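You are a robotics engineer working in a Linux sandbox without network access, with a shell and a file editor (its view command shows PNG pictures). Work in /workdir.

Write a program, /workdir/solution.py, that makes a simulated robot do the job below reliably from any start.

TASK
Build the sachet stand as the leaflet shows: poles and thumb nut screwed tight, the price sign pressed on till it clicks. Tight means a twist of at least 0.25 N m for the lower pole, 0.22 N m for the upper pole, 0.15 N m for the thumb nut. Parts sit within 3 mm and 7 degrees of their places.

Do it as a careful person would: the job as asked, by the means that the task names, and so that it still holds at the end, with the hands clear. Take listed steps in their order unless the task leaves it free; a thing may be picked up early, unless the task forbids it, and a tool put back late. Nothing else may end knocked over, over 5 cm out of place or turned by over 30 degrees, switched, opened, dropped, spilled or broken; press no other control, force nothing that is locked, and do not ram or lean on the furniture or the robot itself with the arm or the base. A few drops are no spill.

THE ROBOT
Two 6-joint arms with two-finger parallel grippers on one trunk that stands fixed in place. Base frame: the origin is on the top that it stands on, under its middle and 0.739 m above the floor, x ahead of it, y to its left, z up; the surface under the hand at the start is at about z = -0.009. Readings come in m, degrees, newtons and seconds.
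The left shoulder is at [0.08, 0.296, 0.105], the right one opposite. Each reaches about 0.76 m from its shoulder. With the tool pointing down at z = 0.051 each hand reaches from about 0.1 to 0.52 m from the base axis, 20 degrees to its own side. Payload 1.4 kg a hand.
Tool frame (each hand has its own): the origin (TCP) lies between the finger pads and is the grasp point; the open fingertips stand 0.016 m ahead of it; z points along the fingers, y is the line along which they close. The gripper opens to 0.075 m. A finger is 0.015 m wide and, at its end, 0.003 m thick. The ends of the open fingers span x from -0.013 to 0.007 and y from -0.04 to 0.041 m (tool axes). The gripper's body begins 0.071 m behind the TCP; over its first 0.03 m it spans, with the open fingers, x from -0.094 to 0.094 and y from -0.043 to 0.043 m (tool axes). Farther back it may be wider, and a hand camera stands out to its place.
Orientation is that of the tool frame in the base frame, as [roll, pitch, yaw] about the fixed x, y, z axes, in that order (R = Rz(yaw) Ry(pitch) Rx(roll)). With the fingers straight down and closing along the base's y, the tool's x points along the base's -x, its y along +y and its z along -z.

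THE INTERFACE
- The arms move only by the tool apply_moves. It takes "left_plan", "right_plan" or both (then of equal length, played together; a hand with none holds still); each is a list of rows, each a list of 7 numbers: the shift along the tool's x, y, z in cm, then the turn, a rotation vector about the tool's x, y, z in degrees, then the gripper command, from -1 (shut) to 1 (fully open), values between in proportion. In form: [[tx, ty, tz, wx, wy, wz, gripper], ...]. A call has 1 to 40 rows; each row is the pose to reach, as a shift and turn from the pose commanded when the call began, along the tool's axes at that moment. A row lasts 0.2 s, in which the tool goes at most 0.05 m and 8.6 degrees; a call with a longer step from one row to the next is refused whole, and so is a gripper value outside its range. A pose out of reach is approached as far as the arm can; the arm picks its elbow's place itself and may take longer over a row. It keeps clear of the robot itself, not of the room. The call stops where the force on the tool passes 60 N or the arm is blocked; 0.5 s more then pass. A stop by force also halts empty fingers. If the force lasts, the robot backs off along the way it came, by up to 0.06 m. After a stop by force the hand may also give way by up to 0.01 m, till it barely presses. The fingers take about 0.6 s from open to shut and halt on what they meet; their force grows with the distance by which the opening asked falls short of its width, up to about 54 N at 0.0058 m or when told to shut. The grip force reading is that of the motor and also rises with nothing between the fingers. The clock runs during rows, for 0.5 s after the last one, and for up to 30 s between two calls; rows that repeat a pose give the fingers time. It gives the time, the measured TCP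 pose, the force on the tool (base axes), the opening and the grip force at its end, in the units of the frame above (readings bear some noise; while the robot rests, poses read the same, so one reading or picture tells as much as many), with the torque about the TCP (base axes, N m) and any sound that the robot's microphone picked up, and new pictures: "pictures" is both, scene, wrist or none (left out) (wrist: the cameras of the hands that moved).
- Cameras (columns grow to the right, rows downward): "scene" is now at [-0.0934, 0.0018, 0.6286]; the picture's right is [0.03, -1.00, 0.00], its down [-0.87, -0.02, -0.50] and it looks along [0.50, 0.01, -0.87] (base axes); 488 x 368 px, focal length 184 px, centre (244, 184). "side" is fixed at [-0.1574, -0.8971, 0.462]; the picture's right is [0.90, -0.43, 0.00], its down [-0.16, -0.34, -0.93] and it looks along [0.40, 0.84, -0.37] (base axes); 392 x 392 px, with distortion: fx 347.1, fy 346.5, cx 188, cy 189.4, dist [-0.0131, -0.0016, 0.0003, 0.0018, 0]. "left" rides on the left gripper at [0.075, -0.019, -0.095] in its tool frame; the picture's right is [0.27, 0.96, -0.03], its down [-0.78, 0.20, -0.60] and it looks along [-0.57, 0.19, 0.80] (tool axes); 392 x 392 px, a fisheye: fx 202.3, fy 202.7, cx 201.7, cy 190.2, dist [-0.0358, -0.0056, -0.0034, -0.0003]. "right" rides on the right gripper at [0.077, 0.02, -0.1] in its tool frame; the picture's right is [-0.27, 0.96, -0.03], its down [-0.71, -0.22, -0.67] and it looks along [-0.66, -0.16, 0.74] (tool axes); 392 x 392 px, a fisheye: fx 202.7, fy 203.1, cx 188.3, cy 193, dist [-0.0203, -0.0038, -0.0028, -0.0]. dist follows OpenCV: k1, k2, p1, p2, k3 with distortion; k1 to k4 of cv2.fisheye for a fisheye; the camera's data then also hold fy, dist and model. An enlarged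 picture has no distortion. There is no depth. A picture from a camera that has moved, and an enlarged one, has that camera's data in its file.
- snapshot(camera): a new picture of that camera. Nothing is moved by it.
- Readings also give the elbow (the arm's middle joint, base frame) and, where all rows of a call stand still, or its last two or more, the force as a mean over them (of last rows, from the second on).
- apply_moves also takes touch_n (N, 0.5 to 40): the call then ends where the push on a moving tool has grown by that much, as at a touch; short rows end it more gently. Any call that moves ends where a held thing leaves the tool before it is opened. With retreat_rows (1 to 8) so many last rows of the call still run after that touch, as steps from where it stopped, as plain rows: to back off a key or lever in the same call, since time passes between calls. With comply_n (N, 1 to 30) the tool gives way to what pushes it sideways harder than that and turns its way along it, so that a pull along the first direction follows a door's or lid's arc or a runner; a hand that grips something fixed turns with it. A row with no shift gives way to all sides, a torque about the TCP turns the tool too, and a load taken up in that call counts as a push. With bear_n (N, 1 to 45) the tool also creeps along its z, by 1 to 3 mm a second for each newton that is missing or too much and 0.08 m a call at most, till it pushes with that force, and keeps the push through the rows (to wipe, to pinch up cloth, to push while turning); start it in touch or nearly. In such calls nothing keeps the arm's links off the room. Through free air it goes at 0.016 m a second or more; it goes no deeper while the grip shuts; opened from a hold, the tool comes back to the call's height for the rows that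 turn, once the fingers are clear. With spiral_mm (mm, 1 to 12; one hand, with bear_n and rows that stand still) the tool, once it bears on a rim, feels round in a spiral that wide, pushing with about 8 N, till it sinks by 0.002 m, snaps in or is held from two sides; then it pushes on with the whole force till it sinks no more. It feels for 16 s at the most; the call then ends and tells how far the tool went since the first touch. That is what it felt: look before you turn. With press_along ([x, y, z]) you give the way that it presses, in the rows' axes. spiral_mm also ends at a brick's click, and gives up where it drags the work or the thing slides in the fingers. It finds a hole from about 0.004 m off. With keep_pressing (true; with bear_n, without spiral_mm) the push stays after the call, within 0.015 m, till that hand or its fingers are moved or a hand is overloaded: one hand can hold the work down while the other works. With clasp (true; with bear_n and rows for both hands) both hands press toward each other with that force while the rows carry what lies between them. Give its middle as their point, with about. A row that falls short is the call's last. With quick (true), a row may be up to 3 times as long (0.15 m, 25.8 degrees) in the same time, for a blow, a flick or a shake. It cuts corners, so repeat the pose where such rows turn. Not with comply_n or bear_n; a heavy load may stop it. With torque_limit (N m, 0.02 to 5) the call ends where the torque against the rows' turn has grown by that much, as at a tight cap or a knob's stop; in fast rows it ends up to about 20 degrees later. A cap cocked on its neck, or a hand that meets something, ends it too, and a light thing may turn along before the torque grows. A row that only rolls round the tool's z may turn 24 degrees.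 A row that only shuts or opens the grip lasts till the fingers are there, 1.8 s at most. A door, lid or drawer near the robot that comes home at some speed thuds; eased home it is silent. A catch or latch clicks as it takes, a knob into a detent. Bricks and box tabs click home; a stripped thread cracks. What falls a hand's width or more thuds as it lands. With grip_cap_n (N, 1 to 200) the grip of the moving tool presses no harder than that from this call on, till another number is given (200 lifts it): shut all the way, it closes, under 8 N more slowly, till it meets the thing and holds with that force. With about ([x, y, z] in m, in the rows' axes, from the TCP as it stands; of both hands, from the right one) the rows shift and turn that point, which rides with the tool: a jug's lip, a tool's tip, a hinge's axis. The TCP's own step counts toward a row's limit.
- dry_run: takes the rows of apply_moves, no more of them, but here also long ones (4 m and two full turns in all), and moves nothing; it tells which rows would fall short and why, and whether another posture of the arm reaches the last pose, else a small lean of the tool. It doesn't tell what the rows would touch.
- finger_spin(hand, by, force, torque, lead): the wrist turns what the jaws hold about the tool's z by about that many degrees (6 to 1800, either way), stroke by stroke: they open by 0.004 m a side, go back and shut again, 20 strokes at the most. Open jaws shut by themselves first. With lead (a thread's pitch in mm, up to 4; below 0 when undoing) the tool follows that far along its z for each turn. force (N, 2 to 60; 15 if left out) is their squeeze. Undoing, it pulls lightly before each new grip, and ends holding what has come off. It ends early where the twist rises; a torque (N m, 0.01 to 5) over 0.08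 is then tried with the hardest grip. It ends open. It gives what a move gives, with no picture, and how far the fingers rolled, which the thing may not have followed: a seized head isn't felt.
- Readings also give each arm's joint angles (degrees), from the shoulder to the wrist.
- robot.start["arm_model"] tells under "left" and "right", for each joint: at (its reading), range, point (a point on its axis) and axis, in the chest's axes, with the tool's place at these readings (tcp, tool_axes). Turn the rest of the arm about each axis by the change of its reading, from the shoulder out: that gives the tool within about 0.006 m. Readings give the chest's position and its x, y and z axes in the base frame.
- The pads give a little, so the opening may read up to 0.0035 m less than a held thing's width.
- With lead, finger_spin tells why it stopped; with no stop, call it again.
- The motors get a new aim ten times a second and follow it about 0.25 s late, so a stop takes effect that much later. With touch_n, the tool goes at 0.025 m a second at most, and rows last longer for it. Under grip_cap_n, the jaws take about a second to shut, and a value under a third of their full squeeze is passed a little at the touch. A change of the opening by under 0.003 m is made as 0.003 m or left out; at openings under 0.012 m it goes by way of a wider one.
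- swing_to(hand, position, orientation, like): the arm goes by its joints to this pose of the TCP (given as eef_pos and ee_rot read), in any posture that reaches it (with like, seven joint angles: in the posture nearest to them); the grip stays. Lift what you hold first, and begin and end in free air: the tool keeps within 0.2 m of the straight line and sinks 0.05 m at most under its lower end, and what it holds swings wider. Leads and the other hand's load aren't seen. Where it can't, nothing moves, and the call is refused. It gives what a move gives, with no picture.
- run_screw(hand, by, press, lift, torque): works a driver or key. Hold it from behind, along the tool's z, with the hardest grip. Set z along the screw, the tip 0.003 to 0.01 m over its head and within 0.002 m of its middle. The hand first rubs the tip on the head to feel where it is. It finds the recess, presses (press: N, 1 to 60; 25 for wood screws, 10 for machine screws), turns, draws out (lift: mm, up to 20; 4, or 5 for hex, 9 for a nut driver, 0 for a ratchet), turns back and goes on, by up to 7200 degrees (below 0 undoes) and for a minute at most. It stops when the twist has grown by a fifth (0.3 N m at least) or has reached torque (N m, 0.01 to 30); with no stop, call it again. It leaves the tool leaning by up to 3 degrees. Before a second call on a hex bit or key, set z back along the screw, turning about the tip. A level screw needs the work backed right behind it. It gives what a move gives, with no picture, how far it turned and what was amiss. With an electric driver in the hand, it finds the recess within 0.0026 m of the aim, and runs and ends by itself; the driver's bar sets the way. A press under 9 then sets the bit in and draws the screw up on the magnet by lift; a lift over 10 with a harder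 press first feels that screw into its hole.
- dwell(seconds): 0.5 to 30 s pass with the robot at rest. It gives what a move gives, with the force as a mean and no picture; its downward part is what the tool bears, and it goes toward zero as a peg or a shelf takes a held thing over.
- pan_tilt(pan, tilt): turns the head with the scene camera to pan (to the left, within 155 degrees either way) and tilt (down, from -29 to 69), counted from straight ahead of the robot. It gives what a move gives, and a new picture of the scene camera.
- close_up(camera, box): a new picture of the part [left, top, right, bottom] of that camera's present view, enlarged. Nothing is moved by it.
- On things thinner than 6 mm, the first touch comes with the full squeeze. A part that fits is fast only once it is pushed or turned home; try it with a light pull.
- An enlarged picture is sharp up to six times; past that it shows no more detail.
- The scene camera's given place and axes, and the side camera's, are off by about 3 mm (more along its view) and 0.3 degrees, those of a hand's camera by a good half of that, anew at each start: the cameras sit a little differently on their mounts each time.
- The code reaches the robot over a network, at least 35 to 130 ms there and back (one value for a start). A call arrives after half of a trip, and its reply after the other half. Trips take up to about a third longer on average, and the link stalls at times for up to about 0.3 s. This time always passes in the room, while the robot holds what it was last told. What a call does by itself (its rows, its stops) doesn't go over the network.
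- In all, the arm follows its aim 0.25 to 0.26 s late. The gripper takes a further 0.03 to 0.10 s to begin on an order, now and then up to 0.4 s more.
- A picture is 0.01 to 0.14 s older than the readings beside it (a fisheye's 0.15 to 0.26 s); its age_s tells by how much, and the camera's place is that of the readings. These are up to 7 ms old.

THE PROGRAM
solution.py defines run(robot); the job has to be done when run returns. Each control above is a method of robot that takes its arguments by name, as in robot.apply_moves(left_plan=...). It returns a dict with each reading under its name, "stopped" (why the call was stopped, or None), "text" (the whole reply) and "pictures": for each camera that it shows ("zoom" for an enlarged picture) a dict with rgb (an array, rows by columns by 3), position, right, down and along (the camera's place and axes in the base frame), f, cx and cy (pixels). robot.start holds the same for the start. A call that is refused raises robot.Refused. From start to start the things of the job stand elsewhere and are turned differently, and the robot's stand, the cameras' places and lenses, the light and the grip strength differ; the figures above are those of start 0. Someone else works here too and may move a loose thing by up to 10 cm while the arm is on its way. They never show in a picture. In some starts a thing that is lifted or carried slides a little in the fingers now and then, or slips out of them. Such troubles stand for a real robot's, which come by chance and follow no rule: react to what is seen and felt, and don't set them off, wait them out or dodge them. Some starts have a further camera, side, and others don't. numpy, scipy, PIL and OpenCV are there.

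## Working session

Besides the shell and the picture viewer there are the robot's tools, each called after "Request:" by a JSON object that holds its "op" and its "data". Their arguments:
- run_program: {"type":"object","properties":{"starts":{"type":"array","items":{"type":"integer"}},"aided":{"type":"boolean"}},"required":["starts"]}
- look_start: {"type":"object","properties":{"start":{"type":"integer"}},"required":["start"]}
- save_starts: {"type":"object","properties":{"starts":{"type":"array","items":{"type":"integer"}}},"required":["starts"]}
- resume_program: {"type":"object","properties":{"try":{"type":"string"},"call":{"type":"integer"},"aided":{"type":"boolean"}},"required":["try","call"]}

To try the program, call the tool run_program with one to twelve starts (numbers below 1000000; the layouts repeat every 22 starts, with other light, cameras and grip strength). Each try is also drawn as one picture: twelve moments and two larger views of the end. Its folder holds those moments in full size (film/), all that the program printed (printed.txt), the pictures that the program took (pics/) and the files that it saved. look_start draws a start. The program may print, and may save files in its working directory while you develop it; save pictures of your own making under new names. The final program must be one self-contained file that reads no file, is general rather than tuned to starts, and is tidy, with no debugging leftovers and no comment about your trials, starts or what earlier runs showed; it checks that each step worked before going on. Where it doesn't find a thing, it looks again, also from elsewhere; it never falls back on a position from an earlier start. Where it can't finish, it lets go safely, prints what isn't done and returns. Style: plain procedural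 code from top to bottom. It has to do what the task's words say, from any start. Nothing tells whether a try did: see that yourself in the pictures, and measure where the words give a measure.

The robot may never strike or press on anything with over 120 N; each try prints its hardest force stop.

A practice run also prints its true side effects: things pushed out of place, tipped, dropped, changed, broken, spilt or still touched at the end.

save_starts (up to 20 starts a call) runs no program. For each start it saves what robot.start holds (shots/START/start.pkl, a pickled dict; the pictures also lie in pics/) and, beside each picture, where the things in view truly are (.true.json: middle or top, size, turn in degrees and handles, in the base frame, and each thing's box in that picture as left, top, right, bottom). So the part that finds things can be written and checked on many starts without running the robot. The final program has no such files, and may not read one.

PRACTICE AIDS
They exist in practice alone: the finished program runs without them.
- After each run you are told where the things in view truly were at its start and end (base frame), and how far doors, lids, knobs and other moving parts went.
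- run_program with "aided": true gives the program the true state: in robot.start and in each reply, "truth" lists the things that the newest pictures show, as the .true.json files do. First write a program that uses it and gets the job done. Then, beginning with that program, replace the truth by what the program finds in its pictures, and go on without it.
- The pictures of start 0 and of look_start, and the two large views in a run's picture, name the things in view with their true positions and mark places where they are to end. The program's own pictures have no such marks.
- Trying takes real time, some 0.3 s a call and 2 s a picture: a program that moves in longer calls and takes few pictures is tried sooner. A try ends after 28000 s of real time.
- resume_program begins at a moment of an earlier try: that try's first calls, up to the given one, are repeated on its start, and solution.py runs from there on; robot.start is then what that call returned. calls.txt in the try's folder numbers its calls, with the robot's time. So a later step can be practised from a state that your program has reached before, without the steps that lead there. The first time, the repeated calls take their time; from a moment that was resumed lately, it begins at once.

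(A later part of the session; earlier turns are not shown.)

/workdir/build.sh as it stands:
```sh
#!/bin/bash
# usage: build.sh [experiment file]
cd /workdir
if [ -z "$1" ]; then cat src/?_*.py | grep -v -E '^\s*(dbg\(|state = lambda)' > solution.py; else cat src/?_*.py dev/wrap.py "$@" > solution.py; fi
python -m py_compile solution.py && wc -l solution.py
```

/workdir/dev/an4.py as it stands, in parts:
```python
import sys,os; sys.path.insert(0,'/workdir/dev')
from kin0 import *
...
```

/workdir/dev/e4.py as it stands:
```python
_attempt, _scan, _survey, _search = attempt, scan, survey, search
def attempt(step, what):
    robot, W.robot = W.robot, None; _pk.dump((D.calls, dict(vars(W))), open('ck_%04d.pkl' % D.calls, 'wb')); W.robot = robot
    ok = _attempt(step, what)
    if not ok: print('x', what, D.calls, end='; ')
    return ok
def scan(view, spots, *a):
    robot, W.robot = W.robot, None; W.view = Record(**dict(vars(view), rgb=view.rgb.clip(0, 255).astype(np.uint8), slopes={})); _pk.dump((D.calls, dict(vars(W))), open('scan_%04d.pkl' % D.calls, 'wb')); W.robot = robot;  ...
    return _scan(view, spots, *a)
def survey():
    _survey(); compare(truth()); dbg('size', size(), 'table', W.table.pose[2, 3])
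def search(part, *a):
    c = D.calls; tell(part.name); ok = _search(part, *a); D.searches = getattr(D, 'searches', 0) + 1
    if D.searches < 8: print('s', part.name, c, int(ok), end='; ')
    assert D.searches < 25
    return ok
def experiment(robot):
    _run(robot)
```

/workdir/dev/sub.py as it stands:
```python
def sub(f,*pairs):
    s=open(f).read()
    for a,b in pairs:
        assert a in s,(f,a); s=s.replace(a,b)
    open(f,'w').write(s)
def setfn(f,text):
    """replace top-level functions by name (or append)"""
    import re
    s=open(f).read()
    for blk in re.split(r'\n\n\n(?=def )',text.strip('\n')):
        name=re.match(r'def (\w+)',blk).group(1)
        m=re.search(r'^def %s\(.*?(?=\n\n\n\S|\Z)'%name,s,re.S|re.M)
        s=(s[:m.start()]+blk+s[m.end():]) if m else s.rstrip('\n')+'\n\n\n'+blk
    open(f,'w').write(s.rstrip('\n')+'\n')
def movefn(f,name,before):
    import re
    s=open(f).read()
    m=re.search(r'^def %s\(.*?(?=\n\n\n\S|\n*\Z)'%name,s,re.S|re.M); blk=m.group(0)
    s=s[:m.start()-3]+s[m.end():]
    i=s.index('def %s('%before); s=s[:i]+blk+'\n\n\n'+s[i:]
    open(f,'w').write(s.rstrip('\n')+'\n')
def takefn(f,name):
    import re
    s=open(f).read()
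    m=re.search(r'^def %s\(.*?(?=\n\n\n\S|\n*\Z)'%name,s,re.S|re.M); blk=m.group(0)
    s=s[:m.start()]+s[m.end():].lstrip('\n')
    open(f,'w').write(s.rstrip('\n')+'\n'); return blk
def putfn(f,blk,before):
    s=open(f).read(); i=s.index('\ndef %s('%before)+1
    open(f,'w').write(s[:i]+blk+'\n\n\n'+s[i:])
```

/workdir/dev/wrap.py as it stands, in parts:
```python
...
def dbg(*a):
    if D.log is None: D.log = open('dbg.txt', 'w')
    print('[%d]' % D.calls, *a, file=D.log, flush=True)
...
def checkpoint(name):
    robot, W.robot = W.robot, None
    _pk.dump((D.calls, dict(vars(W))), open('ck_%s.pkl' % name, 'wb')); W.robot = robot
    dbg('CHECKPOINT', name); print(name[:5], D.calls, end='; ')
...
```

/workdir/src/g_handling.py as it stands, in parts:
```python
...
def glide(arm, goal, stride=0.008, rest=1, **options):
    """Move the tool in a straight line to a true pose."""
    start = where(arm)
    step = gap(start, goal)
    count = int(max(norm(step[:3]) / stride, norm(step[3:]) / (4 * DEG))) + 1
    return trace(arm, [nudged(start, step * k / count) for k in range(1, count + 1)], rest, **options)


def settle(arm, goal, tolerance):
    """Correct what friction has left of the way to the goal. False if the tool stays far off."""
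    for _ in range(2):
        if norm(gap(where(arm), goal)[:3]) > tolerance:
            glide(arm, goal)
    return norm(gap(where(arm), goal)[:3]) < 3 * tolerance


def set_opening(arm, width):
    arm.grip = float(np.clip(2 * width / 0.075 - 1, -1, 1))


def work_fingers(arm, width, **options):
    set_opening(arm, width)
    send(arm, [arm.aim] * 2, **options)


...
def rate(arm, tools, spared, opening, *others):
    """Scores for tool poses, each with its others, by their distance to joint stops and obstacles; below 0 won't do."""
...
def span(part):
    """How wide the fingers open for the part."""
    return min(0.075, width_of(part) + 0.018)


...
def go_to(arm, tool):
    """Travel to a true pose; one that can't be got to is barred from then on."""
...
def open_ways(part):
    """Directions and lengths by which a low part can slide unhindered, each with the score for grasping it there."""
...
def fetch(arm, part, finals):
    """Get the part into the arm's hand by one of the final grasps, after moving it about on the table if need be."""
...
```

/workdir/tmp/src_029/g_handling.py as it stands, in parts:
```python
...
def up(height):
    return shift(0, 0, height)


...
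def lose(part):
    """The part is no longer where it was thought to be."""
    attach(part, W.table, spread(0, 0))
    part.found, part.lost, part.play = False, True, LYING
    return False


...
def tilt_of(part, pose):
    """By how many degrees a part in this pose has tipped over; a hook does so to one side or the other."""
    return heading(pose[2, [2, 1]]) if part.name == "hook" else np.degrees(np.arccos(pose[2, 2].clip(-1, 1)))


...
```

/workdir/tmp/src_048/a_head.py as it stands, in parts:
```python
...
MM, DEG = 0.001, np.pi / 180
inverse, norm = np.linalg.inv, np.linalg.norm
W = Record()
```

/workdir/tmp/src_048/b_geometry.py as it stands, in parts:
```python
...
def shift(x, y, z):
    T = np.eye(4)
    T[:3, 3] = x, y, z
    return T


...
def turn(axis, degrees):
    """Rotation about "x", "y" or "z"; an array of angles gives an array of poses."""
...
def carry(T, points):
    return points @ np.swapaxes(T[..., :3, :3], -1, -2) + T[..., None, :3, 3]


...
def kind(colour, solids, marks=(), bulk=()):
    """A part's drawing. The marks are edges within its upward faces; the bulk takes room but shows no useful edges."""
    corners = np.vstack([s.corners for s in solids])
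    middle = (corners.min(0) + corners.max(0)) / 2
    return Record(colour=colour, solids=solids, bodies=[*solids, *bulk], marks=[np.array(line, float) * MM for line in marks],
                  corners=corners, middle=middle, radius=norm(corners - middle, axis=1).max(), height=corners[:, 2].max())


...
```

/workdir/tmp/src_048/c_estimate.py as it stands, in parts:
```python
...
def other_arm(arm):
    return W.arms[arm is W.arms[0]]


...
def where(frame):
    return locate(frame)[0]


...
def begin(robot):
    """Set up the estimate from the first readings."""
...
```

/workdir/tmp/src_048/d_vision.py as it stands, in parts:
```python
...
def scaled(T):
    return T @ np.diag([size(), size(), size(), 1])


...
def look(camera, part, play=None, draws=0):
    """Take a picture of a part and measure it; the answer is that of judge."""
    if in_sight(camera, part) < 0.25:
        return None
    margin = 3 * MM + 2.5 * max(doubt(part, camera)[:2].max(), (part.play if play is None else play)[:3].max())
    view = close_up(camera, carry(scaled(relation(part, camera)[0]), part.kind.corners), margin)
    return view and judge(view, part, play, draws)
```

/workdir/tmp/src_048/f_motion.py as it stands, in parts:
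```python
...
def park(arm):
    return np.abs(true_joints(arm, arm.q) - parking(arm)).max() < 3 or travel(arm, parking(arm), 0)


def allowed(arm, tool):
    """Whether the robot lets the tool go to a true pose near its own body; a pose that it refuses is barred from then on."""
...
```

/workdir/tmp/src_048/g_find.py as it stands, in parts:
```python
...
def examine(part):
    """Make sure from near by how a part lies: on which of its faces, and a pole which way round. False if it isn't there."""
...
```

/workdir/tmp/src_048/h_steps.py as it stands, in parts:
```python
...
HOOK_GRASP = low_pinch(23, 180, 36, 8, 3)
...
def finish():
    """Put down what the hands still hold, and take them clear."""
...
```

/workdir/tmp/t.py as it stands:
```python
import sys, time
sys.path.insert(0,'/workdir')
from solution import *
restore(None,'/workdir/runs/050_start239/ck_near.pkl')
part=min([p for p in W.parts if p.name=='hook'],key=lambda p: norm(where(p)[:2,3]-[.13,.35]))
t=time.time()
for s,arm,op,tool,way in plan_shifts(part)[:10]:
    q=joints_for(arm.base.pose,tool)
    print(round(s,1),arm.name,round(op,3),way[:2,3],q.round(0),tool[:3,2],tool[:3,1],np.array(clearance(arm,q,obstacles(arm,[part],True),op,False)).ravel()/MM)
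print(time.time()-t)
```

View /workdir/tmp/m.png

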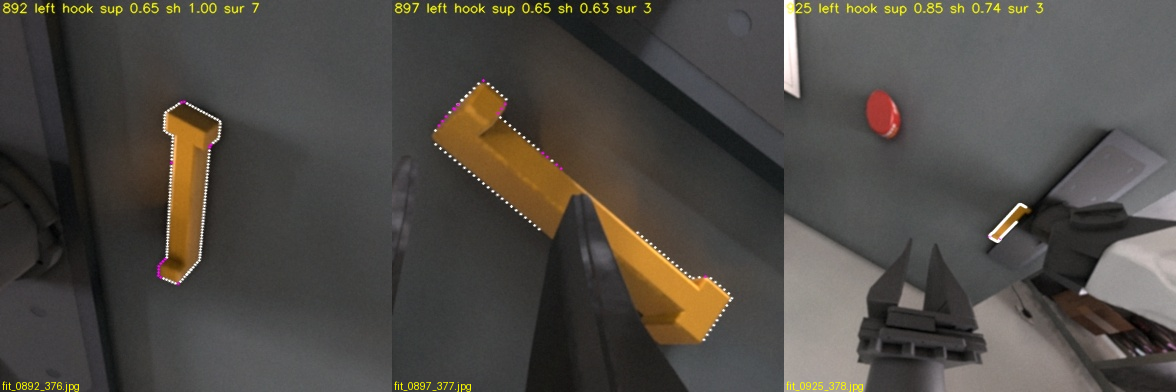

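```bash
cd /workdir && for d in runs/0{29,3?,4[0-6]}_*; do [ -f $d/dbg.txt ] && grep -q "PLAN push" $d/dbg.txt && { echo $d; grep -E "PLAN push|grip_cap_n': 6|DRY" $d/dbg.txt | grep -B1 "grip_cap_n': 6" | grep -v '^--' | cut -c1-190 | sed -E "s/apply_moves.* t //" ; }; done 2>/dev/null | head -70
```

```text
runs/031_start14
runs/031_start19
runs/031_start20
runs/031_start21
runs/031_start25
runs/031_start3
runs/032_start113
runs/032_start41
runs/032_start42
runs/032_start43
runs/033_start115
[159] PLAN push lower pole 6.4 left [-0.03  0.05] 0.04457129694524468 [ 0.26 -0.44 -0.86] [ 0.57 -0.06  0.01]
[165]    204.6 [0.544, -0.0283, 0.0259] F [-1.4, 1.1, 1.6] M [0.04, 0.03, 0.0] w 0.0266 5.1
[792] PLAN push hook 6.8 right [-0.03 -0.05] 0.025992358549859103 [ 0.1   0.15 -0.98] [ 0.14  0.11 -0.  ]
[799]    1342.0 [0.1726, 0.1202, 0.0188] F [0.8, 0.6, 1.7] M [-0.02, 0.08, 0.01] w 0.0075 7.4
runs/033_start117
[810] PLAN push hook 5.4 left [ 0.03 -0.05] 0.025799645809926854 [ 0.11  0.12 -0.99] [ 0.18  0.2  -0.01]
[815]    1432.0 [0.1594, 0.2316, 0.0166] F [-1.0, 0.2, 1.0] M [0.0, 0.06, 0.03] w 0.0068 24.5
runs/033_start118
[417] PLAN push hook 6.3 left [0.05 0.03] 0.025859101647007568 [-0.04 -0.11 -0.99] [ 0.19  0.29 -0.  ]
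[422]    854.9 [0.1588, 0.2726, 0.018] F [-0.8, -0.1, 1.7] M [0.05, 0.0, -0.04] w 0.0072 9.3
runs/033_start135
[754] PLAN push hook 5.4 left [0.05 0.03] 0.025428343921120866 [-0.32 -0.22 -0.92] [ 0.13  0.25 -0.01]
[759]    1392.1 [0.1439, 0.3069, 0.0398] F [-1.0, -0.5, 1.8] M [0.04, -0.03, -0.01] w 0.0093 5.2
runs/033_start157
[793] PLAN push hook 5.5 left [ 0.05 -0.03] 0.025428845059167926 [-0.3  -0.16 -0.94] [ 0.12  0.25 -0.  ]
[798]    1633.3 [0.1413, 0.3072, 0.0391] F [-0.7, -0.5, 1.0] M [0.02, 0.02, -0.05] w 0.0093 5.2
runs/034_start141
[64] PLAN push collar right [0.03 0.05] 0.05773573643335379 [-0.21 -0.29 -0.93] [ 0.11 -0.19 -0.01]
[69]    133.9 [0.1058, -0.1804, 0.0135] F [0.1, 0.2, 0.8] M [-0.03, 0.02, -0.03] w 0.0394 6.5
runs/034_start59
[129] PLAN push lower pole left [-0.05 -0.03] 0.04409054516843934 [ 0.11 -0.17 -0.98] [0.48 0.19 0.01]
[135]    196.4 [0.5064, 0.1589, 0.0132] F [-1.3, 1.4, 0.1] M [-0.01, 0.0, 0.02] w 0.0255 5.9
runs/034_start60
[463] PLAN push hook right [ 0.03 -0.05] 0.0257295603259799 [ 0.01  0.26 -0.97] [ 0.11  0.2  -0.  ]
[469]    976.6 [0.0633, 0.147, 0.0471] F [0.1, -0.5, 1.5] M [-0.04, 0.03, -0.02] w 0.0095 4.0
runs/034_start63
[776] PLAN push hook left [0.03 0.05] 0.025327240610472947 [-0.78 -0.15 -0.61] [ 0.14  0.38 -0.01]
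[781]    1311.9 [0.144, 0.3133, 0.0221] F [3.6, -0.6, 6.9] M [0.06, -0.86, -0.16] w 0.0 28.7
[817] PLAN push hook left [ 0.06 -0.  ] 0.025327076954319364 [-0.38 -0.1  -0.92] [ 0.14  0.38 -0.01]
[823]    1374.3 [0.1332, 0.3135, 0.0256] F [0.4, -1.1, 1.3] M [0.0, -0.06, 0.0] w 0.0093 6.5
runs/034_start64
[764] PLAN push hook left [ 0.05 -0.03] 0.025860745209027258 [ 0.12 -0.06 -0.99] [ 0.1   0.15 -0.01]
[769]    1385.3 [0.0204, 0.1479, 0.0363] F [-1.8, -0.6, 5.5] M [0.04, 0.01, 0.01] w 0.0092 21.0
runs/034_start65
[1027] PLAN push hook left [ 0.05 -0.03] 0.025054930214792763 [-0.32 -0.06 -0.95] [ 0.16  0.32 -0.01]
[1032]    1850.8 [0.1482, 0.2612, 0.0328] F [0.0, -0.7, 1.2] M [0.02, 0.05, -0.02] w 0.0086 5.5
runs/036_start137
[151] PLAN push lower pole left [ 0.05 -0.03] 0.044740507353725284 [ 0.48 -0.44 -0.76] [ 0.57 -0.06  0.01]
[157]    259.4 [0.5254, -0.0167, 0.0222] F [-2.0, 3.0, 0.5] M [0.04, 0.03, 0.02] w 0.027 6.8
[181] PLAN push lower pole left [-0.05  0.03] 0.04474480922181812 [ 0.42 -0.54 -0.73] [ 0.62 -0.09  0.01]
[187]    302.1 [0.5869, -0.0503, 0.0211] F [-3.4, 2.4, 0.8] M [-0.01, -0.02, 0.02] w 0.027 5.8
runs/036_start139
[778] PLAN push hook left [-0.   -0.06] 0.025805094934631193 [ 0.15  0.08 -0.98] [ 0.18  0.2  -0.  ]
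[783]    1324.2 [0.1656, 0.2275, 0.0174] F [0.8, 0.2, 3.0] M [0.01, -0.02, 0.03] w 0.0069 25.3
runs/036_start82
[496] PLAN push hook right [ 0.05 -0.03] 0.025708869824337142 [ 0.02  0.22 -0.97] [ 0.11  0.19 -0.  ]
[503]    1047.5 [0.0627, 0.1464, 0.0433] F [-0.4, -0.4, 4.4] M [-0.05, 0.03, -0.04] w 0.009 17.6
runs/041_start85
[785] PLAN push hook left [0.05 0.03] 0.02534018589423014 [-0.73 -0.11 -0.68] [ 0.14  0.37 -0.01]
[790]    1326.4 [0.136, 0.3123, 0.0195] F [0.7, 0.5, 0.5] M [-0.02, 0.0, 0.04] w 0.0064 7.7
runs/041_start86
[770] PLAN push hook left [-0.05 -0.03] 0.02584799542620858 [ 0.14 -0.04 -0.99] [ 0.1   0.15 -0.01]
[776]    1465.7 [0.017, 0.1487, 0.0348] F [-1.1, -0.5, 7.1] M [-0.02, 0.01, 0.01] w 0.009 46.0
runs/041_start87
[898] PLAN push hook left [ 0.05 -0.03] 0.025038659458033824 [-0.44 -0.22 -0.87] [ 0.15  0.33 -0.01]
[903]    1573.9 [0.1494, 0.2634, 0.0312] F [0.8, 1.1, 0.8] M [-0.04, 0.04, -0.01] w 0.008 25.6
runs/043_start155
runs/044_start107
[780] PLAN push hook left [0.05 0.03] 0.02532826587264491 [-0.71 -0.19 -0.68] [ 0.13  0.37 -0.  ]
```

```bash
cd /workdir && cat > tmp/ed.py <<'E'
import sys; sys.path.insert(0,'/workdir/dev')
from sub import sub, setfn
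setfn('/workdir/src/g_handling.py','''
def fingertips_at(part, opening, above):
    """Tool poses of any lean whose fingertips lie low across the part's long axis or round a hook's nub, or just above it."""
    azimuth, tilt, roll, along = W.random.uniform([0, 115, 0, -0.7], [360, 180, 360, 0.7], (6000, 4)).T
    tools, pose, hook = turn("z", azimuth) @ turn("y", tilt) @ turn("z", roll), scaled(where(part)), part.name == "hook"
    body, axis = part.kind.solids[hook], np.eye(3)[0 if hook else 2]
    aims, heights = carry(pose, body.middle + np.outer(along, body.half * axis)), carry(pose, body.corners)[:, 2]
    aims[:, 2] = heights.max() + 8 * MM if above else heights.min() + 3 * MM
    askew = np.abs(tools[:, :3, 1] @ pose[:3, :3] @ axis) * bool(opening) > 0.5
    if hook and tilt_of(part, pose) ** 2 < 100:
        aims[askew], askew = carry(pose, np.array([[66.75, 0, 19]]) * MM), askew & (tilt < 152)
    tips = carry(tools, np.array([(x * MM, side * (opening / 2 + 3 * MM), 0.016) for x in (-6, 7) for side in (-1, 1)]))
    tools[:, :3, 3] = aims - np.c_[(0.006 if above else 0.011) * tools[:, :2, 2], tips[..., 2].min(1)]
    heels = carry(tools, np.array([(-94, -43, -71), (-94, 43, -71)]) * MM)[..., 2].min(1) - heights.min()
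    return tools[(np.abs(tools[:, 2, 1]) * opening < np.ptp(heights) / 5) & (heels > 0.015 + 0.012 * above) & ~askew]


def plan_shifts(part):
    """Ways to tow, drag or push a low part to where it can be grasped, as (score, arm, opening, tool, shift), best first."""
    plans, means = [], [(3, span(part), 0), (1.5, 0, 0.012), (1, 0, 0)]
    for (way, length, worth), arm, (liking, opening, press) in itertools.product(open_ways(part), W.arms, means):
        tools, move = fingertips_at(part, opening, press > 0), shift(*way[:2] * length, -press)
        back = W.random.uniform(0.008, part.kind.radius + 0.02, len(tools)) * (opening == press == 0)
        starts = tools - back[:, None, None] * (shift(*way) - np.eye(4))
        scores = np.minimum(rate(arm, starts, [part] * (press > 0), opening, starts @ up(-0.04)),
                            rate(arm, up(-press) @ tools, [part], opening, move @ starts))
        score = min(scores.max(), worth) * (1.3 - 5 * length)
        if score > 1:
            plans.append((liking * score, arm, opening, starts[(scores - 20 * back).argmax()], move))
    return sorted(plans, key=lambda plan: -plan[0])


def dislodge(part):
    """Slide a part that can't be grasped where it lies onto open table: pinched askew, or else by the shut fingertips."""
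    for _, arm, opening, tool, way in plan_shifts(part)[:10]:
        dbg('PLAN push', part.name, arm.name, way[:3, 3], opening, tool[:3, 2], where(part)[:3, 3], (inverse(where(part)) @ tool)[:3, 3] / MM)
        hold, press = inverse(where(part)) @ tool, up(way[2, 3])
        set_opening(arm, opening)
        if park(other_arm(arm)) and allowed(arm, press @ tool) and go_to(arm, tool @ up(-0.04)):
            if look(arm.camera, part, draws=6) is not False:
                glide(arm, where(part) @ hold @ up(-0.015), rest=2)
                look(arm.camera, part, draws=2)
                glide(arm, where(part) @ hold, 0.005)
                if settle(arm, where(part) @ hold, 1 * MM) or not opening:
                    work_fingers(arm, 0, grip_cap_n=6)
                    if arm.opening >= min(opening, 2 * MM):
                        glide(arm, press @ where(part) @ hold, 0.003, free=False)
                        glide(arm, way @ where(part) @ hold, 0.004, free=False)
                    work_fingers(arm, opening, grip_cap_n=200)
                glide(arm, where(arm) @ up(-0.04))
            return lose(part)
    return False
''')
E
python3 tmp/ed.py; cat > dev/e8.py <<'E'
def experiment(robot):
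    begin(robot); survey()
    part=min([p for p in W.parts if p.name=='hook'],key=lambda p: norm(where(p)[:2,3]-[.13,.35]))
    examine(part); checkpoint('near')
    print(fetch(W.arms[0], part, HOOK_GRASP[None]), end=' ')
    finish()
E
./build.sh dev/e4.py dev/e8.py; cd tmp; sed -i 's/way\[:2,3\]/way[:3,3],((inverse(where(part))@tool)[:3,3]\/MM).round()/; s/\[:10\]/[:16]/' t.py; python3 t.py
```

```text
2458 solution.py
5.1 left 0 [ 0.05  0.03 -0.01] [14.  2. 43.] [ 34.   0. 136.  72.  -4. -32.] [-0.35 -0.32 -0.88] [-0.1   0.95 -0.31] [29.58 26.66 13.71]
4.5 left 0.025 [ 0.12 -0.    0.  ] [64.  5. 37.] [ 15.  -3. 142.  69.   1.  13.] [-0.46 -0.11 -0.88] [-0.43  0.89  0.11] [20.73 19.81  1.6 ]
4.4 left 0 [ 0.06 -0.   -0.01] [11.  2. 43.] [ 29.  -4. 138.  70.  -0. -30.] [-0.35 -0.21 -0.91] [-0.02  0.98 -0.21] [29.94 26.56 12.29]
3.8 left 0 [ 0.12 -0.   -0.01] [15.  2. 43.] [ 35.   3. 135.  73.  -4. -31.] [-0.37 -0.36 -0.85] [-0.15  0.93 -0.33] [29.34 26.73 15.84]
3.6 left 0 [ 0.06  0.1  -0.01] [23.  3. 42.] [ 28.  10. 134.  75.  -3. -31.] [-0.51 -0.34 -0.79] [-0.08  0.93 -0.36] [28.32 26.87 15.43]
3.4 right 0 [ 0.06 -0.   -0.01] [36.  3. 37.] [ 71.  63.  54.  13.  39. -59.] [-0.39  0.76 -0.52] [-0.29  0.43  0.85] [10.41 25.46 16.74]
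3.3 left 0 [ 0.1   0.06 -0.01] [51.  3. 40.] [-17.   5. 141.  74.  23.  42.] [-0.45  0.54 -0.71] [-0.13  0.75  0.65] [23.84 26.37 13.98]
3.3 left 0 [ 0.03  0.05 -0.01] [14.  3. 41.] [ 33.  15. 131.  78.  -6. -47.] [-0.51 -0.46 -0.73] [ 0.04  0.83 -0.56] [29.01 24.74 13.77]
3.1 left 0 [ 0.    0.12 -0.01] [16.  2. 43.] [ 30.  -2. 138.  71.  -3. -33.] [-0.35 -0.27 -0.89] [-0.01  0.96 -0.29] [29.46 26.61  9.69]
2.8 right 0 [ 0.12 -0.   -0.01] [62.  2. 37.] [ 72.  53.  72.   5.  33. -60.] [-0.31  0.77 -0.55] [-0.3   0.47  0.83] [10.71 25.61 14.38]
1.5 left 0 [ 0.03 -0.05 -0.01] [10.  2. 41.] [ 41.  14. 131.  79. -11. -54.] [-0.38 -0.58 -0.72] [ 0.02  0.77 -0.64] [29.65 26.42 14.88]
1.5 right 0 [ 0.03 -0.05 -0.01] [36.  2. 38.] [ 73.  61.  54.  16.  33. -54.] [-0.32  0.76 -0.57] [-0.4   0.44  0.81] [ 6.94 25.86 12.67]
1.1 left 0 [0.   0.12 0.  ] [85. 10. 16.] [-15.  16. 137.  74.  15.  70.] [-0.62  0.43 -0.66] [-0.48  0.47  0.75] [11.31  3.3   1.19]
1.0 left 0 [ 0.03 -0.05  0.  ] [-18. -14.  19.] [ 51.  13. 132.  70.  -4. -45.] [-0.3  -0.5  -0.81] [-0.19  0.86 -0.47] [16.73  4.15 13.1 ]
11.163151264190674
```

```bash
cd /workdir && sed -i 's/\[(3, span(part), 0), (1.5, 0, 0.012)/[(2.5, span(part), 0), (1.5, 0, 0.012)/' src/g_handling.py && ./build.sh dev/e4.py dev/e8.py
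```

```text
2458 solution.py
```

Request:
{"op": "run_program", "data": {"starts": [239,217,195,107,63,41], "aided": true}}

```text
start 239: the program ran to its end; ended at 527 s after 335 calls; force stops 0; side effects: none; picture: runs/052_start239/film.png
truly, at the start (base frame, m): stand foot middle [0.36, 0.056, 0.012], turned -115.0 degrees; collar middle [0.087, -0.09, -0.002], turned 2.0 degrees; slotted hub middle [0.136, 0.066, 0.002], turned 100.0 degrees; hook arm middle [0.173, 0.187, 0.004], turned 15.0 degrees; hook arm middle [0.384, 0.461, 0.004], turned 111.0 degrees; hook arm middle [0.238, 0.269, 0.004], turned -14.0 degrees; hook arm middle [0.333, -0.197, 0.004], turned 100.0 degrees; hook arm middle [0.49, 0.262, 0.004], turned 92.0 degrees; hub cover middle [0.214, -0.21, -0.005], turned -16.0 degrees; lower pole middle [0.45, 0.297, 0.003], turned 99.0 degrees; upper pole middle [0.396, -0.094, 0.053], turned -63.0 degrees; thumb nut middle [0.447, 0.136, -0.003], turned -111.0 degrees; price sign middle [0.402, 0.288, 0.007], turned 102.0 degrees; rosette middle [0.361, -0.294, -0.001], turned -99.0 degrees; rosette middle [0.423, -0.253, -0.001], turned -91.0 degrees; plug-in bulb middle [0.286, -0.279, 0.0], turned -70.0 degrees
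truly, at the end (base frame, m): stand foot middle [0.36, 0.056, 0.012], turned -115.0 degrees; collar middle [0.087, -0.09, -0.002], turned 2.0 degrees; slotted hub middle [0.136, 0.066, 0.002], turned 100.0 degrees; hook arm middle [0.27, -0.092, 0.004], turned -63.0 degrees; hook arm middle [0.384, 0.461, 0.004], turned 111.0 degrees; hook arm middle [0.237, 0.101, 0.004], turned -48.0 degrees; hook arm middle [0.333, -0.197, 0.004], turned 100.0 degrees; hook arm middle [0.49, 0.262, 0.004], turned 92.0 degrees; hub cover middle [0.214, -0.21, -0.005], turned -16.0 degrees; lower pole middle [0.45, 0.297, 0.003], turned 99.0 degrees; upper pole middle [0.396, -0.094, 0.053], turned -63.0 degrees; thumb nut middle [0.447, 0.136, -0.003], turned -111.0 degrees; price sign middle [0.402, 0.288, 0.007], turned 102.0 degrees; plug-in bulb middle [0.288, -0.341, 0.0], turned -148.0 degrees; plug-in bulb middle [0.24, -0.298, 0.0], turned -78.0 degrees; plug-in bulb middle [0.286, -0.279, 0.0], turned -70.0 degrees
s hook 58 1; near 92; s hook 106 1; s hook 154 1; s hook 226 1; s hook 276 1; False calls 335 real s 702

start 217: the program ran to its end; ended at 510 s after 333 calls; force stops 0; side effects: none; picture: runs/052_start217/film.png
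truly, at the start (base frame, m): stand foot middle [0.36, 0.056, 0.012], turned -115.0 degrees; collar middle [0.087, -0.09, -0.002], turned 2.0 degrees; slotted hub middle [0.136, 0.066, 0.002], turned 100.0 degrees; hook arm middle [0.173, 0.187, 0.004], turned 15.0 degrees; hook arm middle [0.141, 0.341, 0.004], turned -95.0 degrees; hook arm middle [0.384, 0.461, 0.004], turned 111.0 degrees; hook arm middle [0.238, 0.269, 0.004], turned -14.0 degrees; hook arm middle [0.333, -0.197, 0.004], turned 100.0 degrees; hook arm middle [0.49, 0.262, 0.004], turned 92.0 degrees; hub cover middle [0.214, -0.21, -0.005], turned -16.0 degrees; lower pole middle [0.45, 0.297, 0.003], turned 99.0 degrees; upper pole middle [0.396, -0.094, 0.053], turned -63.0 degrees; thumb nut middle [0.447, 0.136, -0.003], turned -111.0 degrees; price sign middle [0.402, 0.288, 0.007], turned 102.0 degrees; rosette middle [0.361, -0.294, -0.001], turned -99.0 degrees; rosette middle [0.423, -0.253, -0.001], turned -91.0 degrees
truly, at the end (base frame, m): stand foot middle [0.311, 0.074, 0.012], turned -115.0 degrees; collar middle [0.087, -0.09, -0.002], turned 2.0 degrees; slotted hub middle [0.136, 0.066, 0.002], turned 100.0 degrees; hook arm middle [0.233, -0.085, 0.004], turned -96.0 degrees; hook arm middle [0.133, 0.333, 0.004], turned -113.0 degrees; hook arm middle [0.384, 0.461, 0.004], turned 111.0 degrees; hook arm middle [0.185, -0.011, 0.004], turned -22.0 degrees; hook arm middle [0.333, -0.197, 0.004], turned 100.0 degrees; hook arm middle [0.49, 0.262, 0.004], turned 92.0 degrees; hub cover middle [0.214, -0.21, -0.005], turned -16.0 degrees; lower pole middle [0.45, 0.297, 0.003], turned 99.0 degrees; upper pole middle [0.396, -0.094, 0.053], turned -63.0 degrees;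 thumb nut middle [0.447, 0.136, -0.003], turned -111.0 degrees; price sign middle [0.402, 0.288, 0.007], turned 102.0 degrees; plug-in bulb middle [0.288, -0.341, 0.0], turned -148.0 degrees; plug-in bulb middle [0.24, -0.298, 0.0], turned -78.0 degrees
s hook 59 1; near 94; s hook 104 1; s hook 154 1; s hook 225 1; s hook 272 1; False calls 333 real s 650

start 195: the program ran to its end; ended at 574 s after 371 calls; force stops 0; side effects: none; picture: runs/052_start195/film.png
truly, at the start (base frame, m): stand foot middle [0.36, 0.056, 0.012], turned -115.0 degrees; collar middle [0.087, -0.09, -0.002], turned 2.0 degrees; slotted hub middle [0.136, 0.066, 0.002], turned 100.0 degrees; hook arm middle [0.173, 0.187, 0.004], turned 15.0 degrees; hook arm middle [0.141, 0.341, 0.004], turned -95.0 degrees; hook arm middle [0.384, 0.461, 0.004], turned 111.0 degrees; hook arm middle [0.238, 0.269, 0.004], turned -14.0 degrees; hook arm middle [0.333, -0.197, 0.004], turned 100.0 degrees; hook arm middle [0.49, 0.262, 0.004], turned 92.0 degrees; hub cover middle [0.214, -0.21, -0.005], turned -16.0 degrees; lower pole middle [0.45, 0.297, 0.003], turned 99.0 degrees; upper pole middle [0.396, -0.094, 0.053], turned -63.0 degrees; thumb nut middle [0.447, 0.136, -0.003], turned -111.0 degrees; price sign middle [0.402, 0.288, 0.007], turned 102.0 degrees; rosette middle [0.361, -0.294, -0.001], turned -99.0 degrees; rosette middle [0.423, -0.253, -0.001], turned -91.0 degrees
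truly, at the end (base frame, m): stand foot middle [0.36, 0.056, 0.012], turned -115.0 degrees; collar middle [0.087, -0.09, -0.002], turned 2.0 degrees; slotted hub middle [0.136, 0.066, 0.002], turned 100.0 degrees; hook arm middle [0.251, -0.122, 0.004], turned -66.0 degrees; hook arm middle [0.14, 0.342, 0.004], turned -95.0 degrees; hook arm middle [0.384, 0.461, 0.004], turned 111.0 degrees; hook arm middle [0.21, 0.016, 0.004], turned -30.0 degrees; hook arm middle [0.333, -0.197, 0.004], turned 100.0 degrees; hook arm middle [0.49, 0.262, 0.004], turned 92.0 degrees; hub cover middle [0.214, -0.21, -0.005], turned -16.0 degrees; lower pole middle [0.45, 0.297, 0.003], turned 99.0 degrees; upper pole middle [0.396, -0.094, 0.053], turned -63.0 degrees; thumb nut middle [0.447, 0.136, -0.003], turned -111.0 degrees; price sign middle [0.402, 0.288, 0.007], turned 102.0 degrees; plug-in bulb middle [0.288, -0.341, 0.0], turned -148.0 degrees; plug-in bulb middle [0.24, -0.298, 0.0], turned -78.0 degrees
s hook 54 1; near 129; s hook 146 1; s hook 192 1; s hook 264 1; s hook 310 1; False calls 371 real s 812

start 107: the program ran to its end; ended at 571 s after 368 calls; force stops 0; side effects: none; picture: runs/052_start107/film.png
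truly, at the start (base frame, m): stand foot middle [0.36, 0.056, 0.012], turned -115.0 degrees; collar middle [0.087, -0.09, -0.002], turned 2.0 degrees; slotted hub middle [0.136, 0.066, 0.002], turned 100.0 degrees; hook arm middle [0.173, 0.187, 0.004], turned 15.0 degrees; hook arm middle [0.141, 0.341, 0.004], turned -95.0 degrees; hook arm middle [0.384, 0.461, 0.004], turned 111.0 degrees; hook arm middle [0.238, 0.269, 0.004], turned -14.0 degrees; hook arm middle [0.333, -0.197, 0.004], turned 100.0 degrees; hook arm middle [0.49, 0.262, 0.004], turned 92.0 degrees; hub cover middle [0.214, -0.21, -0.005], turned -16.0 degrees; lower pole middle [0.45, 0.297, 0.003], turned 99.0 degrees; upper pole middle [0.396, -0.094, 0.053], turned -63.0 degrees; thumb nut middle [0.447, 0.136, -0.003], turned -111.0 degrees; price sign middle [0.402, 0.288, 0.007], turned 102.0 degrees; rosette middle [0.361, -0.294, -0.001], turned -99.0 degrees; rosette middle [0.423, -0.253, -0.001], turned -91.0 degrees
truly, at the end (base frame, m): stand foot middle [0.36, 0.056, 0.012], turned -115.0 degrees; collar middle [0.087, -0.09, -0.002], turned 2.0 degrees; slotted hub middle [0.136, 0.066, 0.002], turned 100.0 degrees; hook arm middle [0.183, -0.018, 0.004], turned -70.0 degrees; hook arm middle [0.134, 0.343, 0.004], turned -97.0 degrees; hook arm middle [0.384, 0.461, 0.004], turned 111.0 degrees; hook arm middle [0.228, 0.057, 0.004], turned -34.0 degrees; hook arm middle [0.333, -0.197, 0.004], turned 100.0 degrees; hook arm middle [0.49, 0.262, 0.004], turned 92.0 degrees; hub cover middle [0.214, -0.21, -0.005], turned -16.0 degrees; lower pole middle [0.45, 0.297, 0.003], turned 99.0 degrees; upper pole middle [0.396, -0.094, 0.053], turned -63.0 degrees; thumb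 nut middle [0.447, 0.136, -0.003], turned -111.0 degrees; price sign middle [0.402, 0.288, 0.007], turned 102.0 degrees; plug-in bulb middle [0.288, -0.341, 0.0], turned -148.0 degrees; plug-in bulb middle [0.24, -0.298, 0.0], turned -78.0 degrees
s hook 57 1; near 131; s hook 145 1; s hook 190 1; s hook 261 1; s hook 309 1; False calls 368 real s 769

start 63: the program ran to its end; ended at 503 s after 329 calls; force stops 0; side effects: none; picture: runs/052_start63/film.png
truly, at the start (base frame, m): stand foot middle [0.36, 0.056, 0.012], turned -115.0 degrees; collar middle [0.087, -0.09, -0.002], turned 2.0 degrees; slotted hub middle [0.136, 0.066, 0.002], turned 100.0 degrees; hook arm middle [0.173, 0.187, 0.004], turned 15.0 degrees; hook arm middle [0.141, 0.341, 0.004], turned -95.0 degrees; hook arm middle [0.384, 0.461, 0.004], turned 111.0 degrees; hook arm middle [0.238, 0.269, 0.004], turned -14.0 degrees; hook arm middle [0.333, -0.197, 0.004], turned 100.0 degrees; hook arm middle [0.49, 0.262, 0.004], turned 92.0 degrees; hub cover middle [0.214, -0.21, -0.005], turned -16.0 degrees; lower pole middle [0.45, 0.297, 0.003], turned 99.0 degrees; upper pole middle [0.396, -0.094, 0.053], turned -63.0 degrees; thumb nut middle [0.447, 0.136, -0.003], turned -111.0 degrees; price sign middle [0.402, 0.288, 0.007], turned 102.0 degrees; rosette middle [0.361, -0.294, -0.001], turned -99.0 degrees; rosette middle [0.423, -0.253, -0.001], turned -91.0 degrees
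truly, at the end (base frame, m): stand foot middle [0.36, 0.056, 0.012], turned -115.0 degrees; collar middle [0.087, -0.09, -0.002], turned 2.0 degrees; slotted hub middle [0.136, 0.066, 0.002], turned 100.0 degrees; hook arm middle [0.204, -0.081, 0.004], turned -73.0 degrees; hook arm middle [0.139, 0.343, 0.004], turned -95.0 degrees; hook arm middle [0.384, 0.461, 0.004], turned 111.0 degrees; hook arm middle [0.34, 0.205, 0.004], turned 10.0 degrees; hook arm middle [0.333, -0.197, 0.004], turned 100.0 degrees; hook arm middle [0.49, 0.262, 0.004], turned 92.0 degrees; hub cover middle [0.214, -0.21, -0.005], turned -16.0 degrees; lower pole middle [0.45, 0.297, 0.003], turned 99.0 degrees; upper pole middle [0.396, -0.094, 0.053], turned -63.0 degrees; thumb nut middle [0.447, 0.136, -0.003], turned -111.0 degrees; price sign middle [0.402, 0.288, 0.007], turned 102.0 degrees; plug-in bulb middle [0.288, -0.341, 0.0], turned -148.0 degrees; rosette middle [0.291, -0.396, -0.001], turned -97.0 degrees
s hook 56 1; near 91; s hook 106 1; s hook 152 1; s hook 222 1; s hook 269 1; False calls 329 real s 723

start 41: the program ran to its end; ended at 510 s after 333 calls; force stops 0; side effects: none; picture: runs/052_start41/film.png
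truly, at the start (base frame, m): stand foot middle [0.36, 0.056, 0.012], turned -115.0 degrees; collar middle [0.087, -0.09, -0.002], turned 2.0 degrees; slotted hub middle [0.136, 0.066, 0.002], turned 100.0 degrees; hook arm middle [0.173, 0.187, 0.004], turned 15.0 degrees; hook arm middle [0.141, 0.341, 0.004], turned -95.0 degrees; hook arm middle [0.384, 0.461, 0.004], turned 111.0 degrees; hook arm middle [0.238, 0.269, 0.004], turned -14.0 degrees; hook arm middle [0.333, -0.197, 0.004], turned 100.0 degrees; hook arm middle [0.49, 0.262, 0.004], turned 92.0 degrees; hub cover middle [0.214, -0.21, -0.005], turned -16.0 degrees; lower pole middle [0.45, 0.297, 0.003], turned 99.0 degrees; upper pole middle [0.396, -0.094, 0.053], turned -63.0 degrees; thumb nut middle [0.447, 0.136, -0.003], turned -111.0 degrees; price sign middle [0.402, 0.288, 0.007], turned 102.0 degrees; rosette middle [0.361, -0.294, -0.001], turned -99.0 degrees; rosette middle [0.423, -0.253, -0.001], turned -91.0 degrees
truly, at the end (base frame, m): stand foot middle [0.36, 0.056, 0.012], turned -115.0 degrees; collar middle [0.087, -0.09, -0.002], turned 2.0 degrees; slotted hub middle [0.136, 0.066, 0.002], turned 100.0 degrees; hook arm middle [0.303, -0.071, 0.004], turned -59.0 degrees; hook arm middle [0.141, 0.34, 0.004], turned -95.0 degrees; hook arm middle [0.384, 0.461, 0.004], turned 111.0 degrees; hook arm middle [0.349, 0.187, 0.004], turned -32.0 degrees; hook arm middle [0.333, -0.197, 0.004], turned 100.0 degrees; hook arm middle [0.49, 0.262, 0.004], turned 92.0 degrees; hub cover middle [0.214, -0.21, -0.005], turned -16.0 degrees; lower pole middle [0.45, 0.297, 0.003], turned 99.0 degrees; upper pole middle [0.396, -0.094, 0.053], turned -63.0 degrees; thumb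 nut middle [0.447, 0.136, -0.003], turned -111.0 degrees; price sign middle [0.402, 0.288, 0.007], turned 102.0 degrees; plug-in bulb middle [0.288, -0.341, 0.0], turned -148.0 degrees; rosette middle [0.291, -0.396, -0.001], turned -97.0 degrees
s hook 57 1; near 91; s hook 107 1; s hook 154 1; s hook 226 1; s hook 273 1; False calls 333 real s 726
```

```bash
cd /workdir && ./dv 052_start41 91 108 'mv|PLAN push|fit left|TRUTH hook arm ..1[1-5]' 170; ./dv 052_start63 91 107 'mv|PLAN push|fit left|TRUTH hook arm ..1[1-5]' 170 | tail -14;  ./dv 052_start217 140 155 'mv|PLAN push|fit left|TRUTH hook arm ..1[1-5]' 170 | tail -14
```

```text
[91] fit left hook sup .68 sh 1.00 sur 3 mm [0. .1 .4] deg [-.2 0. .5]
[91] fit left hook sup .51 sh 1.00 sur 7 mm [.7 .5 -1.7] deg [.1 -.5 .3]
[91] fit left hook sup .32 sh 1.00 sur 0 mm [.6 -1.2 -.5] deg [0. 0. -.1]
[91] fit left hook sup .33 sh .89 sur 1 mm [-1.9 -1.1 1.4] deg [-.1 -.9 .3]
[91] fit left hook sup .32 sh .84 sur 1 mm [-.3 .1 -0.] deg [-.3 -.5 .9]
[91] fit left hook sup .28 sh 1.00 sur 0 mm [.3 .2 .2] deg [-.2 -.2 .4]
[91] fit left hook sup .68 sh 1.00 sur 3 mm [-.1 -.1 .2] deg [-.1 .2 .1]
[91] PLAN push hook left [.05 .03 0.] .02527836949341606 [-.42 -.11 -.9] [.14 .37 -0.] [63.21 4.48 37.29]
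[93] PLAN push hook left [.03 .05 0.] .02527836949341606 [-.4 -.13 -.91] [.14 .37 -0.] [62.98 4.26 37.08]
[94] PLAN push hook left [.06 -0. 0.] .02527836949341606 [-.39 -.1 -.92] [.14 .37 -0.] [63.33 4.17 37.26]
[95] PLAN push hook left [.05 .03 -.01] 0 [-.29 -.4 -.87] [.14 .37 -0.] [12.04 1.54 42.35]
[98] fit left hook sup .62 sh .95 sur 2 mm [.9 .4 -1.4] deg [-.3 .5 -.1]
[100] fit left hook sup .72 sh .70 sur 3 mm [-.1 .7 -.9] deg [-.3 -.6 .2]
[91] fit left hook sup .70 sh 1.00 sur 7 mm [-1.2 -1.4 1.5] deg [-.2 .4 -.6]
[91] fit left hook sup .54 sh 1.00 sur 8 mm [1.8 .6 -2.3] deg [.3 -.1 -.7]
[91] fit left hook sup .34 sh 1.00 sur 4 mm [1.1 2.4 -.9] deg [.5 .1 -1.2]
[91] fit left hook sup .36 sh .97 sur 6 mm [1.8 1. -1.8] deg [.2 -.2 -.6]
[91] fit left hook sup .35 sh .88 sur 1 mm [-1.8 .5 -.5] deg [-.1 -0. .1]
[91] fit left hook sup .29 sh 1.00 sur 0 mm [-.6 .1 -.3] deg [.3 .3 -.5]
[91] fit left hook sup .69 sh 1.00 sur 6 mm [-.6 -.3 .9] deg [-.5 .4 .1]
[91] PLAN push hook left [.05 .03 0.] .025294987382490534 [-.38 -.11 -.92] [.14 .38 -.01] [63.35 4.07 37.45]
[93] PLAN push hook left [.05 .03 -.01] 0 [-.45 -.34 -.83] [.14 .38 -.01] [18. 2.53 42.25]
[96] fit left hook sup .57 sh 1.00 sur 16 mm [-3.4 -4.1 1.4] deg [.2 .3 -.2]
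[98] fit left hook sup .61 sh .82 sur 6 mm [.3 1.1 -1.1] deg [.1 .7 .4]
[141] PLAN push hook left [.06 -0. -.01] 0 [-.58 .37 -.73] [.14 .36 -.01] [11.55 4.08 40.33]
[144] fit left hook sup .81 sh 1.00 sur 6 mm [-2.1 1.2 -.4] deg [-0. .3 .7]
[146] fit left hook sup .81 sh .96 sur 8 mm [.5 .2 1.1] deg [.3 .5 .7]
```

```bash
cd /workdir && ./dv 052_start41 97 108 '' 170 | head -16; ./dv 052_start63 99 106 '' 170; ./dv 052_start217 147 154 '' 170; ./dv 052_start195 139 146 '' 170;  ./dv 052_start217 94 104 '' 170 | tail -13
```

```text
[97] mv l 20} t 165.9 [.1492,.3868,.0647] F [.2,.3,1.1] M [.01,.02,-.04] w .0 35.8
[97] MISS .1 3
[98] fit left hook sup .62 sh .95 sur 2 mm [.9 .4 -1.4] deg [-.3 .5 -.1]
[99] mv l 6} t 167.9 [.141,.3769,.0425] F [.9,2.4,-.5] M [-.01,.05,-.07] w .0 36.2
[100] fit left hook sup .72 sh .70 sur 3 mm [-.1 .7 -.9] deg [-.3 -.6 .2]
[101] mv l 4} t 169.5 [.1389,.3723,.0319] F [-.3,2.1,.8] M [-.01,.01,-.04] w .0 36.1
[102] mv l 2} t 170.6 [.1372,.3717,.0309] F [.5,-.1,.4] M [.05,.02,.02] w .0 35.8
[103] mv l 2,'grip_cap_n': 6} t 171.6 [.1372,.3717,.0309] F [-.2,.3,.0] M [.03,.04,.02] w .0 36.2
[104] mv l 6} t 173.4 [.1354,.3702,.0195] F [.6,-.2,3.4] M [.01,.0,.04] w .0 35.5
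[105] mv l 17} t 177.4 [.1921,.4024,.0171] F [-1.3,-.9,-.4] M [.01,-.04,.0] w .0 35.8
[106] mv l 2,'grip_cap_n': 200} t 178.4 [.1922,.4019,.0174] F [-2.2,-.5,1.1] M [.02,-.02,-.01] w .0 36.1
[107] mv l 7} t 180.5 [.2048,.4206,.0516] F [-1.8,-.9,-.4] M [.04,-.02,.01] w .0 36.6
[108] TRUTH hook arm [.173,.187,.004] yaw 15.0 tilt 0 [-.009,.017]
[108] TRUTH hook arm [.141,.342,.004] yaw -95.0 tilt 0 [-.009,.017]
[108] TRUTH hook arm [.384,.461,.004] yaw 111.0 tilt 0 [-.009,.017]
[108] TRUTH hook arm [.238,.269,.004] yaw -14.0 tilt 0 [-.009,.017]
[99] mv l 4} t 169.2 [.1377,.3614,.0265] F [-.3,1.5,.5] M [-.02,.02,-.03] w .0 40.6
[100] mv l 2} t 170.2 [.1424,.3631,.0269] F [-1.0,-.4,-.1] M [.01,.04,-.01] w .0 40.4
[101] mv l 2} t 171.2 [.1375,.3626,.0266] F [1.3,-.3,.1] M [-.01,-.04,.0] w .0 40.0
[102] mv l 2,'grip_cap_n': 6} t 172.2 [.137,.3625,.0271] F [.7,-.8,.6] M [.01,-.01,.06] w .0 40.2
[103] mv l 6} t 173.9 [.1372,.3614,.0184] F [.5,1.0,3.9] M [-.03,.04,.01] w .0 40.2
[104] mv l 17} t 177.9 [.1925,.3924,.0131] F [-2.1,-1.6,.3] M [-.02,-.03,.0] w .0 39.9
[105] mv l 2,'grip_cap_n': 200} t 178.9 [.1924,.3924,.0131] F [-1.3,-2.0,-.4] M [.03,-.04,.01] w .0 40.1
[106] mv l 7} t 180.9 [.2104,.4067,.0464] F [-.7,-1.5,.2] M [.05,-.04,.03] w .0 39.9
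[147] mv l 5} t 244.5 [.1399,.3504,.0296] F [2.5,.1,.2] M [.0,.01,.04] w .0 39.5
[148] mv l 2} t 245.5 [.145,.3509,.0291] F [-1.3,-.9,.2] M [-.01,.01,.05] w .0 39.9
[149] mv l 2} t 246.5 [.1432,.351,.0289] F [1.3,-1.6,-.3] M [-.01,-.01,.04] w .0 40.4
[150] mv l 2,'grip_cap_n': 6} t 247.5 [.1432,.351,.0289] F [1.4,-.7,-.7] M [-.03,.06,.03] w .0 40.3
[151] mv l 6} t 249.3 [.1407,.3516,.0176] F [-.5,-.5,2.2] M [.01,.02,-.01] w .0 40.0
[152] mv l 17} t 253.3 [.205,.3482,.0158] F [-1.7,.7,.2] M [.02,-.04,-.06] w .0 39.7
[153] mv l 2,'grip_cap_n': 200} t 254.3 [.2048,.3482,.0159] F [-1.4,.0,.7] M [.04,-.03,-.01] w .0 40.0
[154] mv l 7} t 256.3 [.2285,.331,.0455] F [-2.5,1.2,.1] M [.01,-.07,-.03] w .0 40.1
[139] mv l 6} t 225.3 [.135,.3861,.0398] F [1.0,2.0,.3] M [-.02,.05,-.02] w .0 38.3
[140] fit left hook sup .65 sh .93 sur 3 mm [-.5 -.3 -1.4] deg [-.3 .6 .2]
[141] mv l 4} t 226.9 [.133,.3773,.0281] F [.2,1.9,-.7] M [-.01,.09,-.04] w .0 38.0
[142] mv l 2,'grip_cap_n': 6} t 227.8 [.1334,.3775,.0282] F [.1,2.2,-.9] M [.02,.0,-.03] w .0 37.9
[143] mv l 6} t 229.6 [.1319,.3766,.0165] F [-.3,1.1,1.8] M [-.04,.0,-.03] w .0 38.0
[144] mv l 17} t 233.6 [.1978,.3789,.0157] F [-1.2,-.7,.1] M [.01,.04,-.01] w .0 38.3
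[145] mv l 2,'grip_cap_n': 200} t 234.5 [.1978,.3788,.0157] F [-1.5,-1.3,.2] M [.01,.04,-.06] w .0 38.1
[146] mv l 7} t 236.5 [.2003,.4059,.0478] F [.1,-1.5,-1.0] M [.03,-.02,.04] w .0 38.3
[94] PLAN hook none None 2
[94] PLAN push hook left [.05 .03 0.] .025271639117112072 [-.42 -.11 -.9] [.14 .37 -.01] [63.14 4.47 37.28]
[95] mv r 2} t 167.6 [.2709,-.3409,.3139] F [-.7,-.9,.5] M [-.02,.04,-.03] w .0749 .0
[95] MISS .2 0
[97] mv l 17} t 171.7 [.1589,.3206,.0615] F [1.5,1.4,-.2] M [-.03,.04,.01] w .0256 .0
[97] MISS .7 3
[98] fit left hook sup .82 sh .57 sur 13 mm [2.7 -6.2 -1.1] deg [-.2 .4 .4]
[99] mv l 6} t 173.7 [.1436,.3161,.0416] F [1.0,.6,.6] M [-.03,.01,.01] w .0256 .0
[100] mv l 5} t 175.3 [.1388,.3148,.0278] F [.1,-.3,1.5] M [.0,.01,-.03] w .0256 .0
[101] mv l 2} t 176.3 [.1378,.3142,.0275] F [.6,.4,.1] M [-.01,.02,-.04] w .0256 .1
[102] mv l 2,'grip_cap_n': 6} t 178.5 [.1379,.3135,.0275] F [.7,.5,-.8] M [.0,.02,.0] w .0 39.5
[103] mv l 2,'grip_cap_n': 200} t 179.7 [.1379,.3136,.0274] F [1.3,1.9,.5] M [.03,.09,.01] w .025 .0
[104] mv l 6} t 181.5 [.16,.3184,.0659] F [-.8,.5,-1.0] M [.02,-.05,.0] w .025 .1
```

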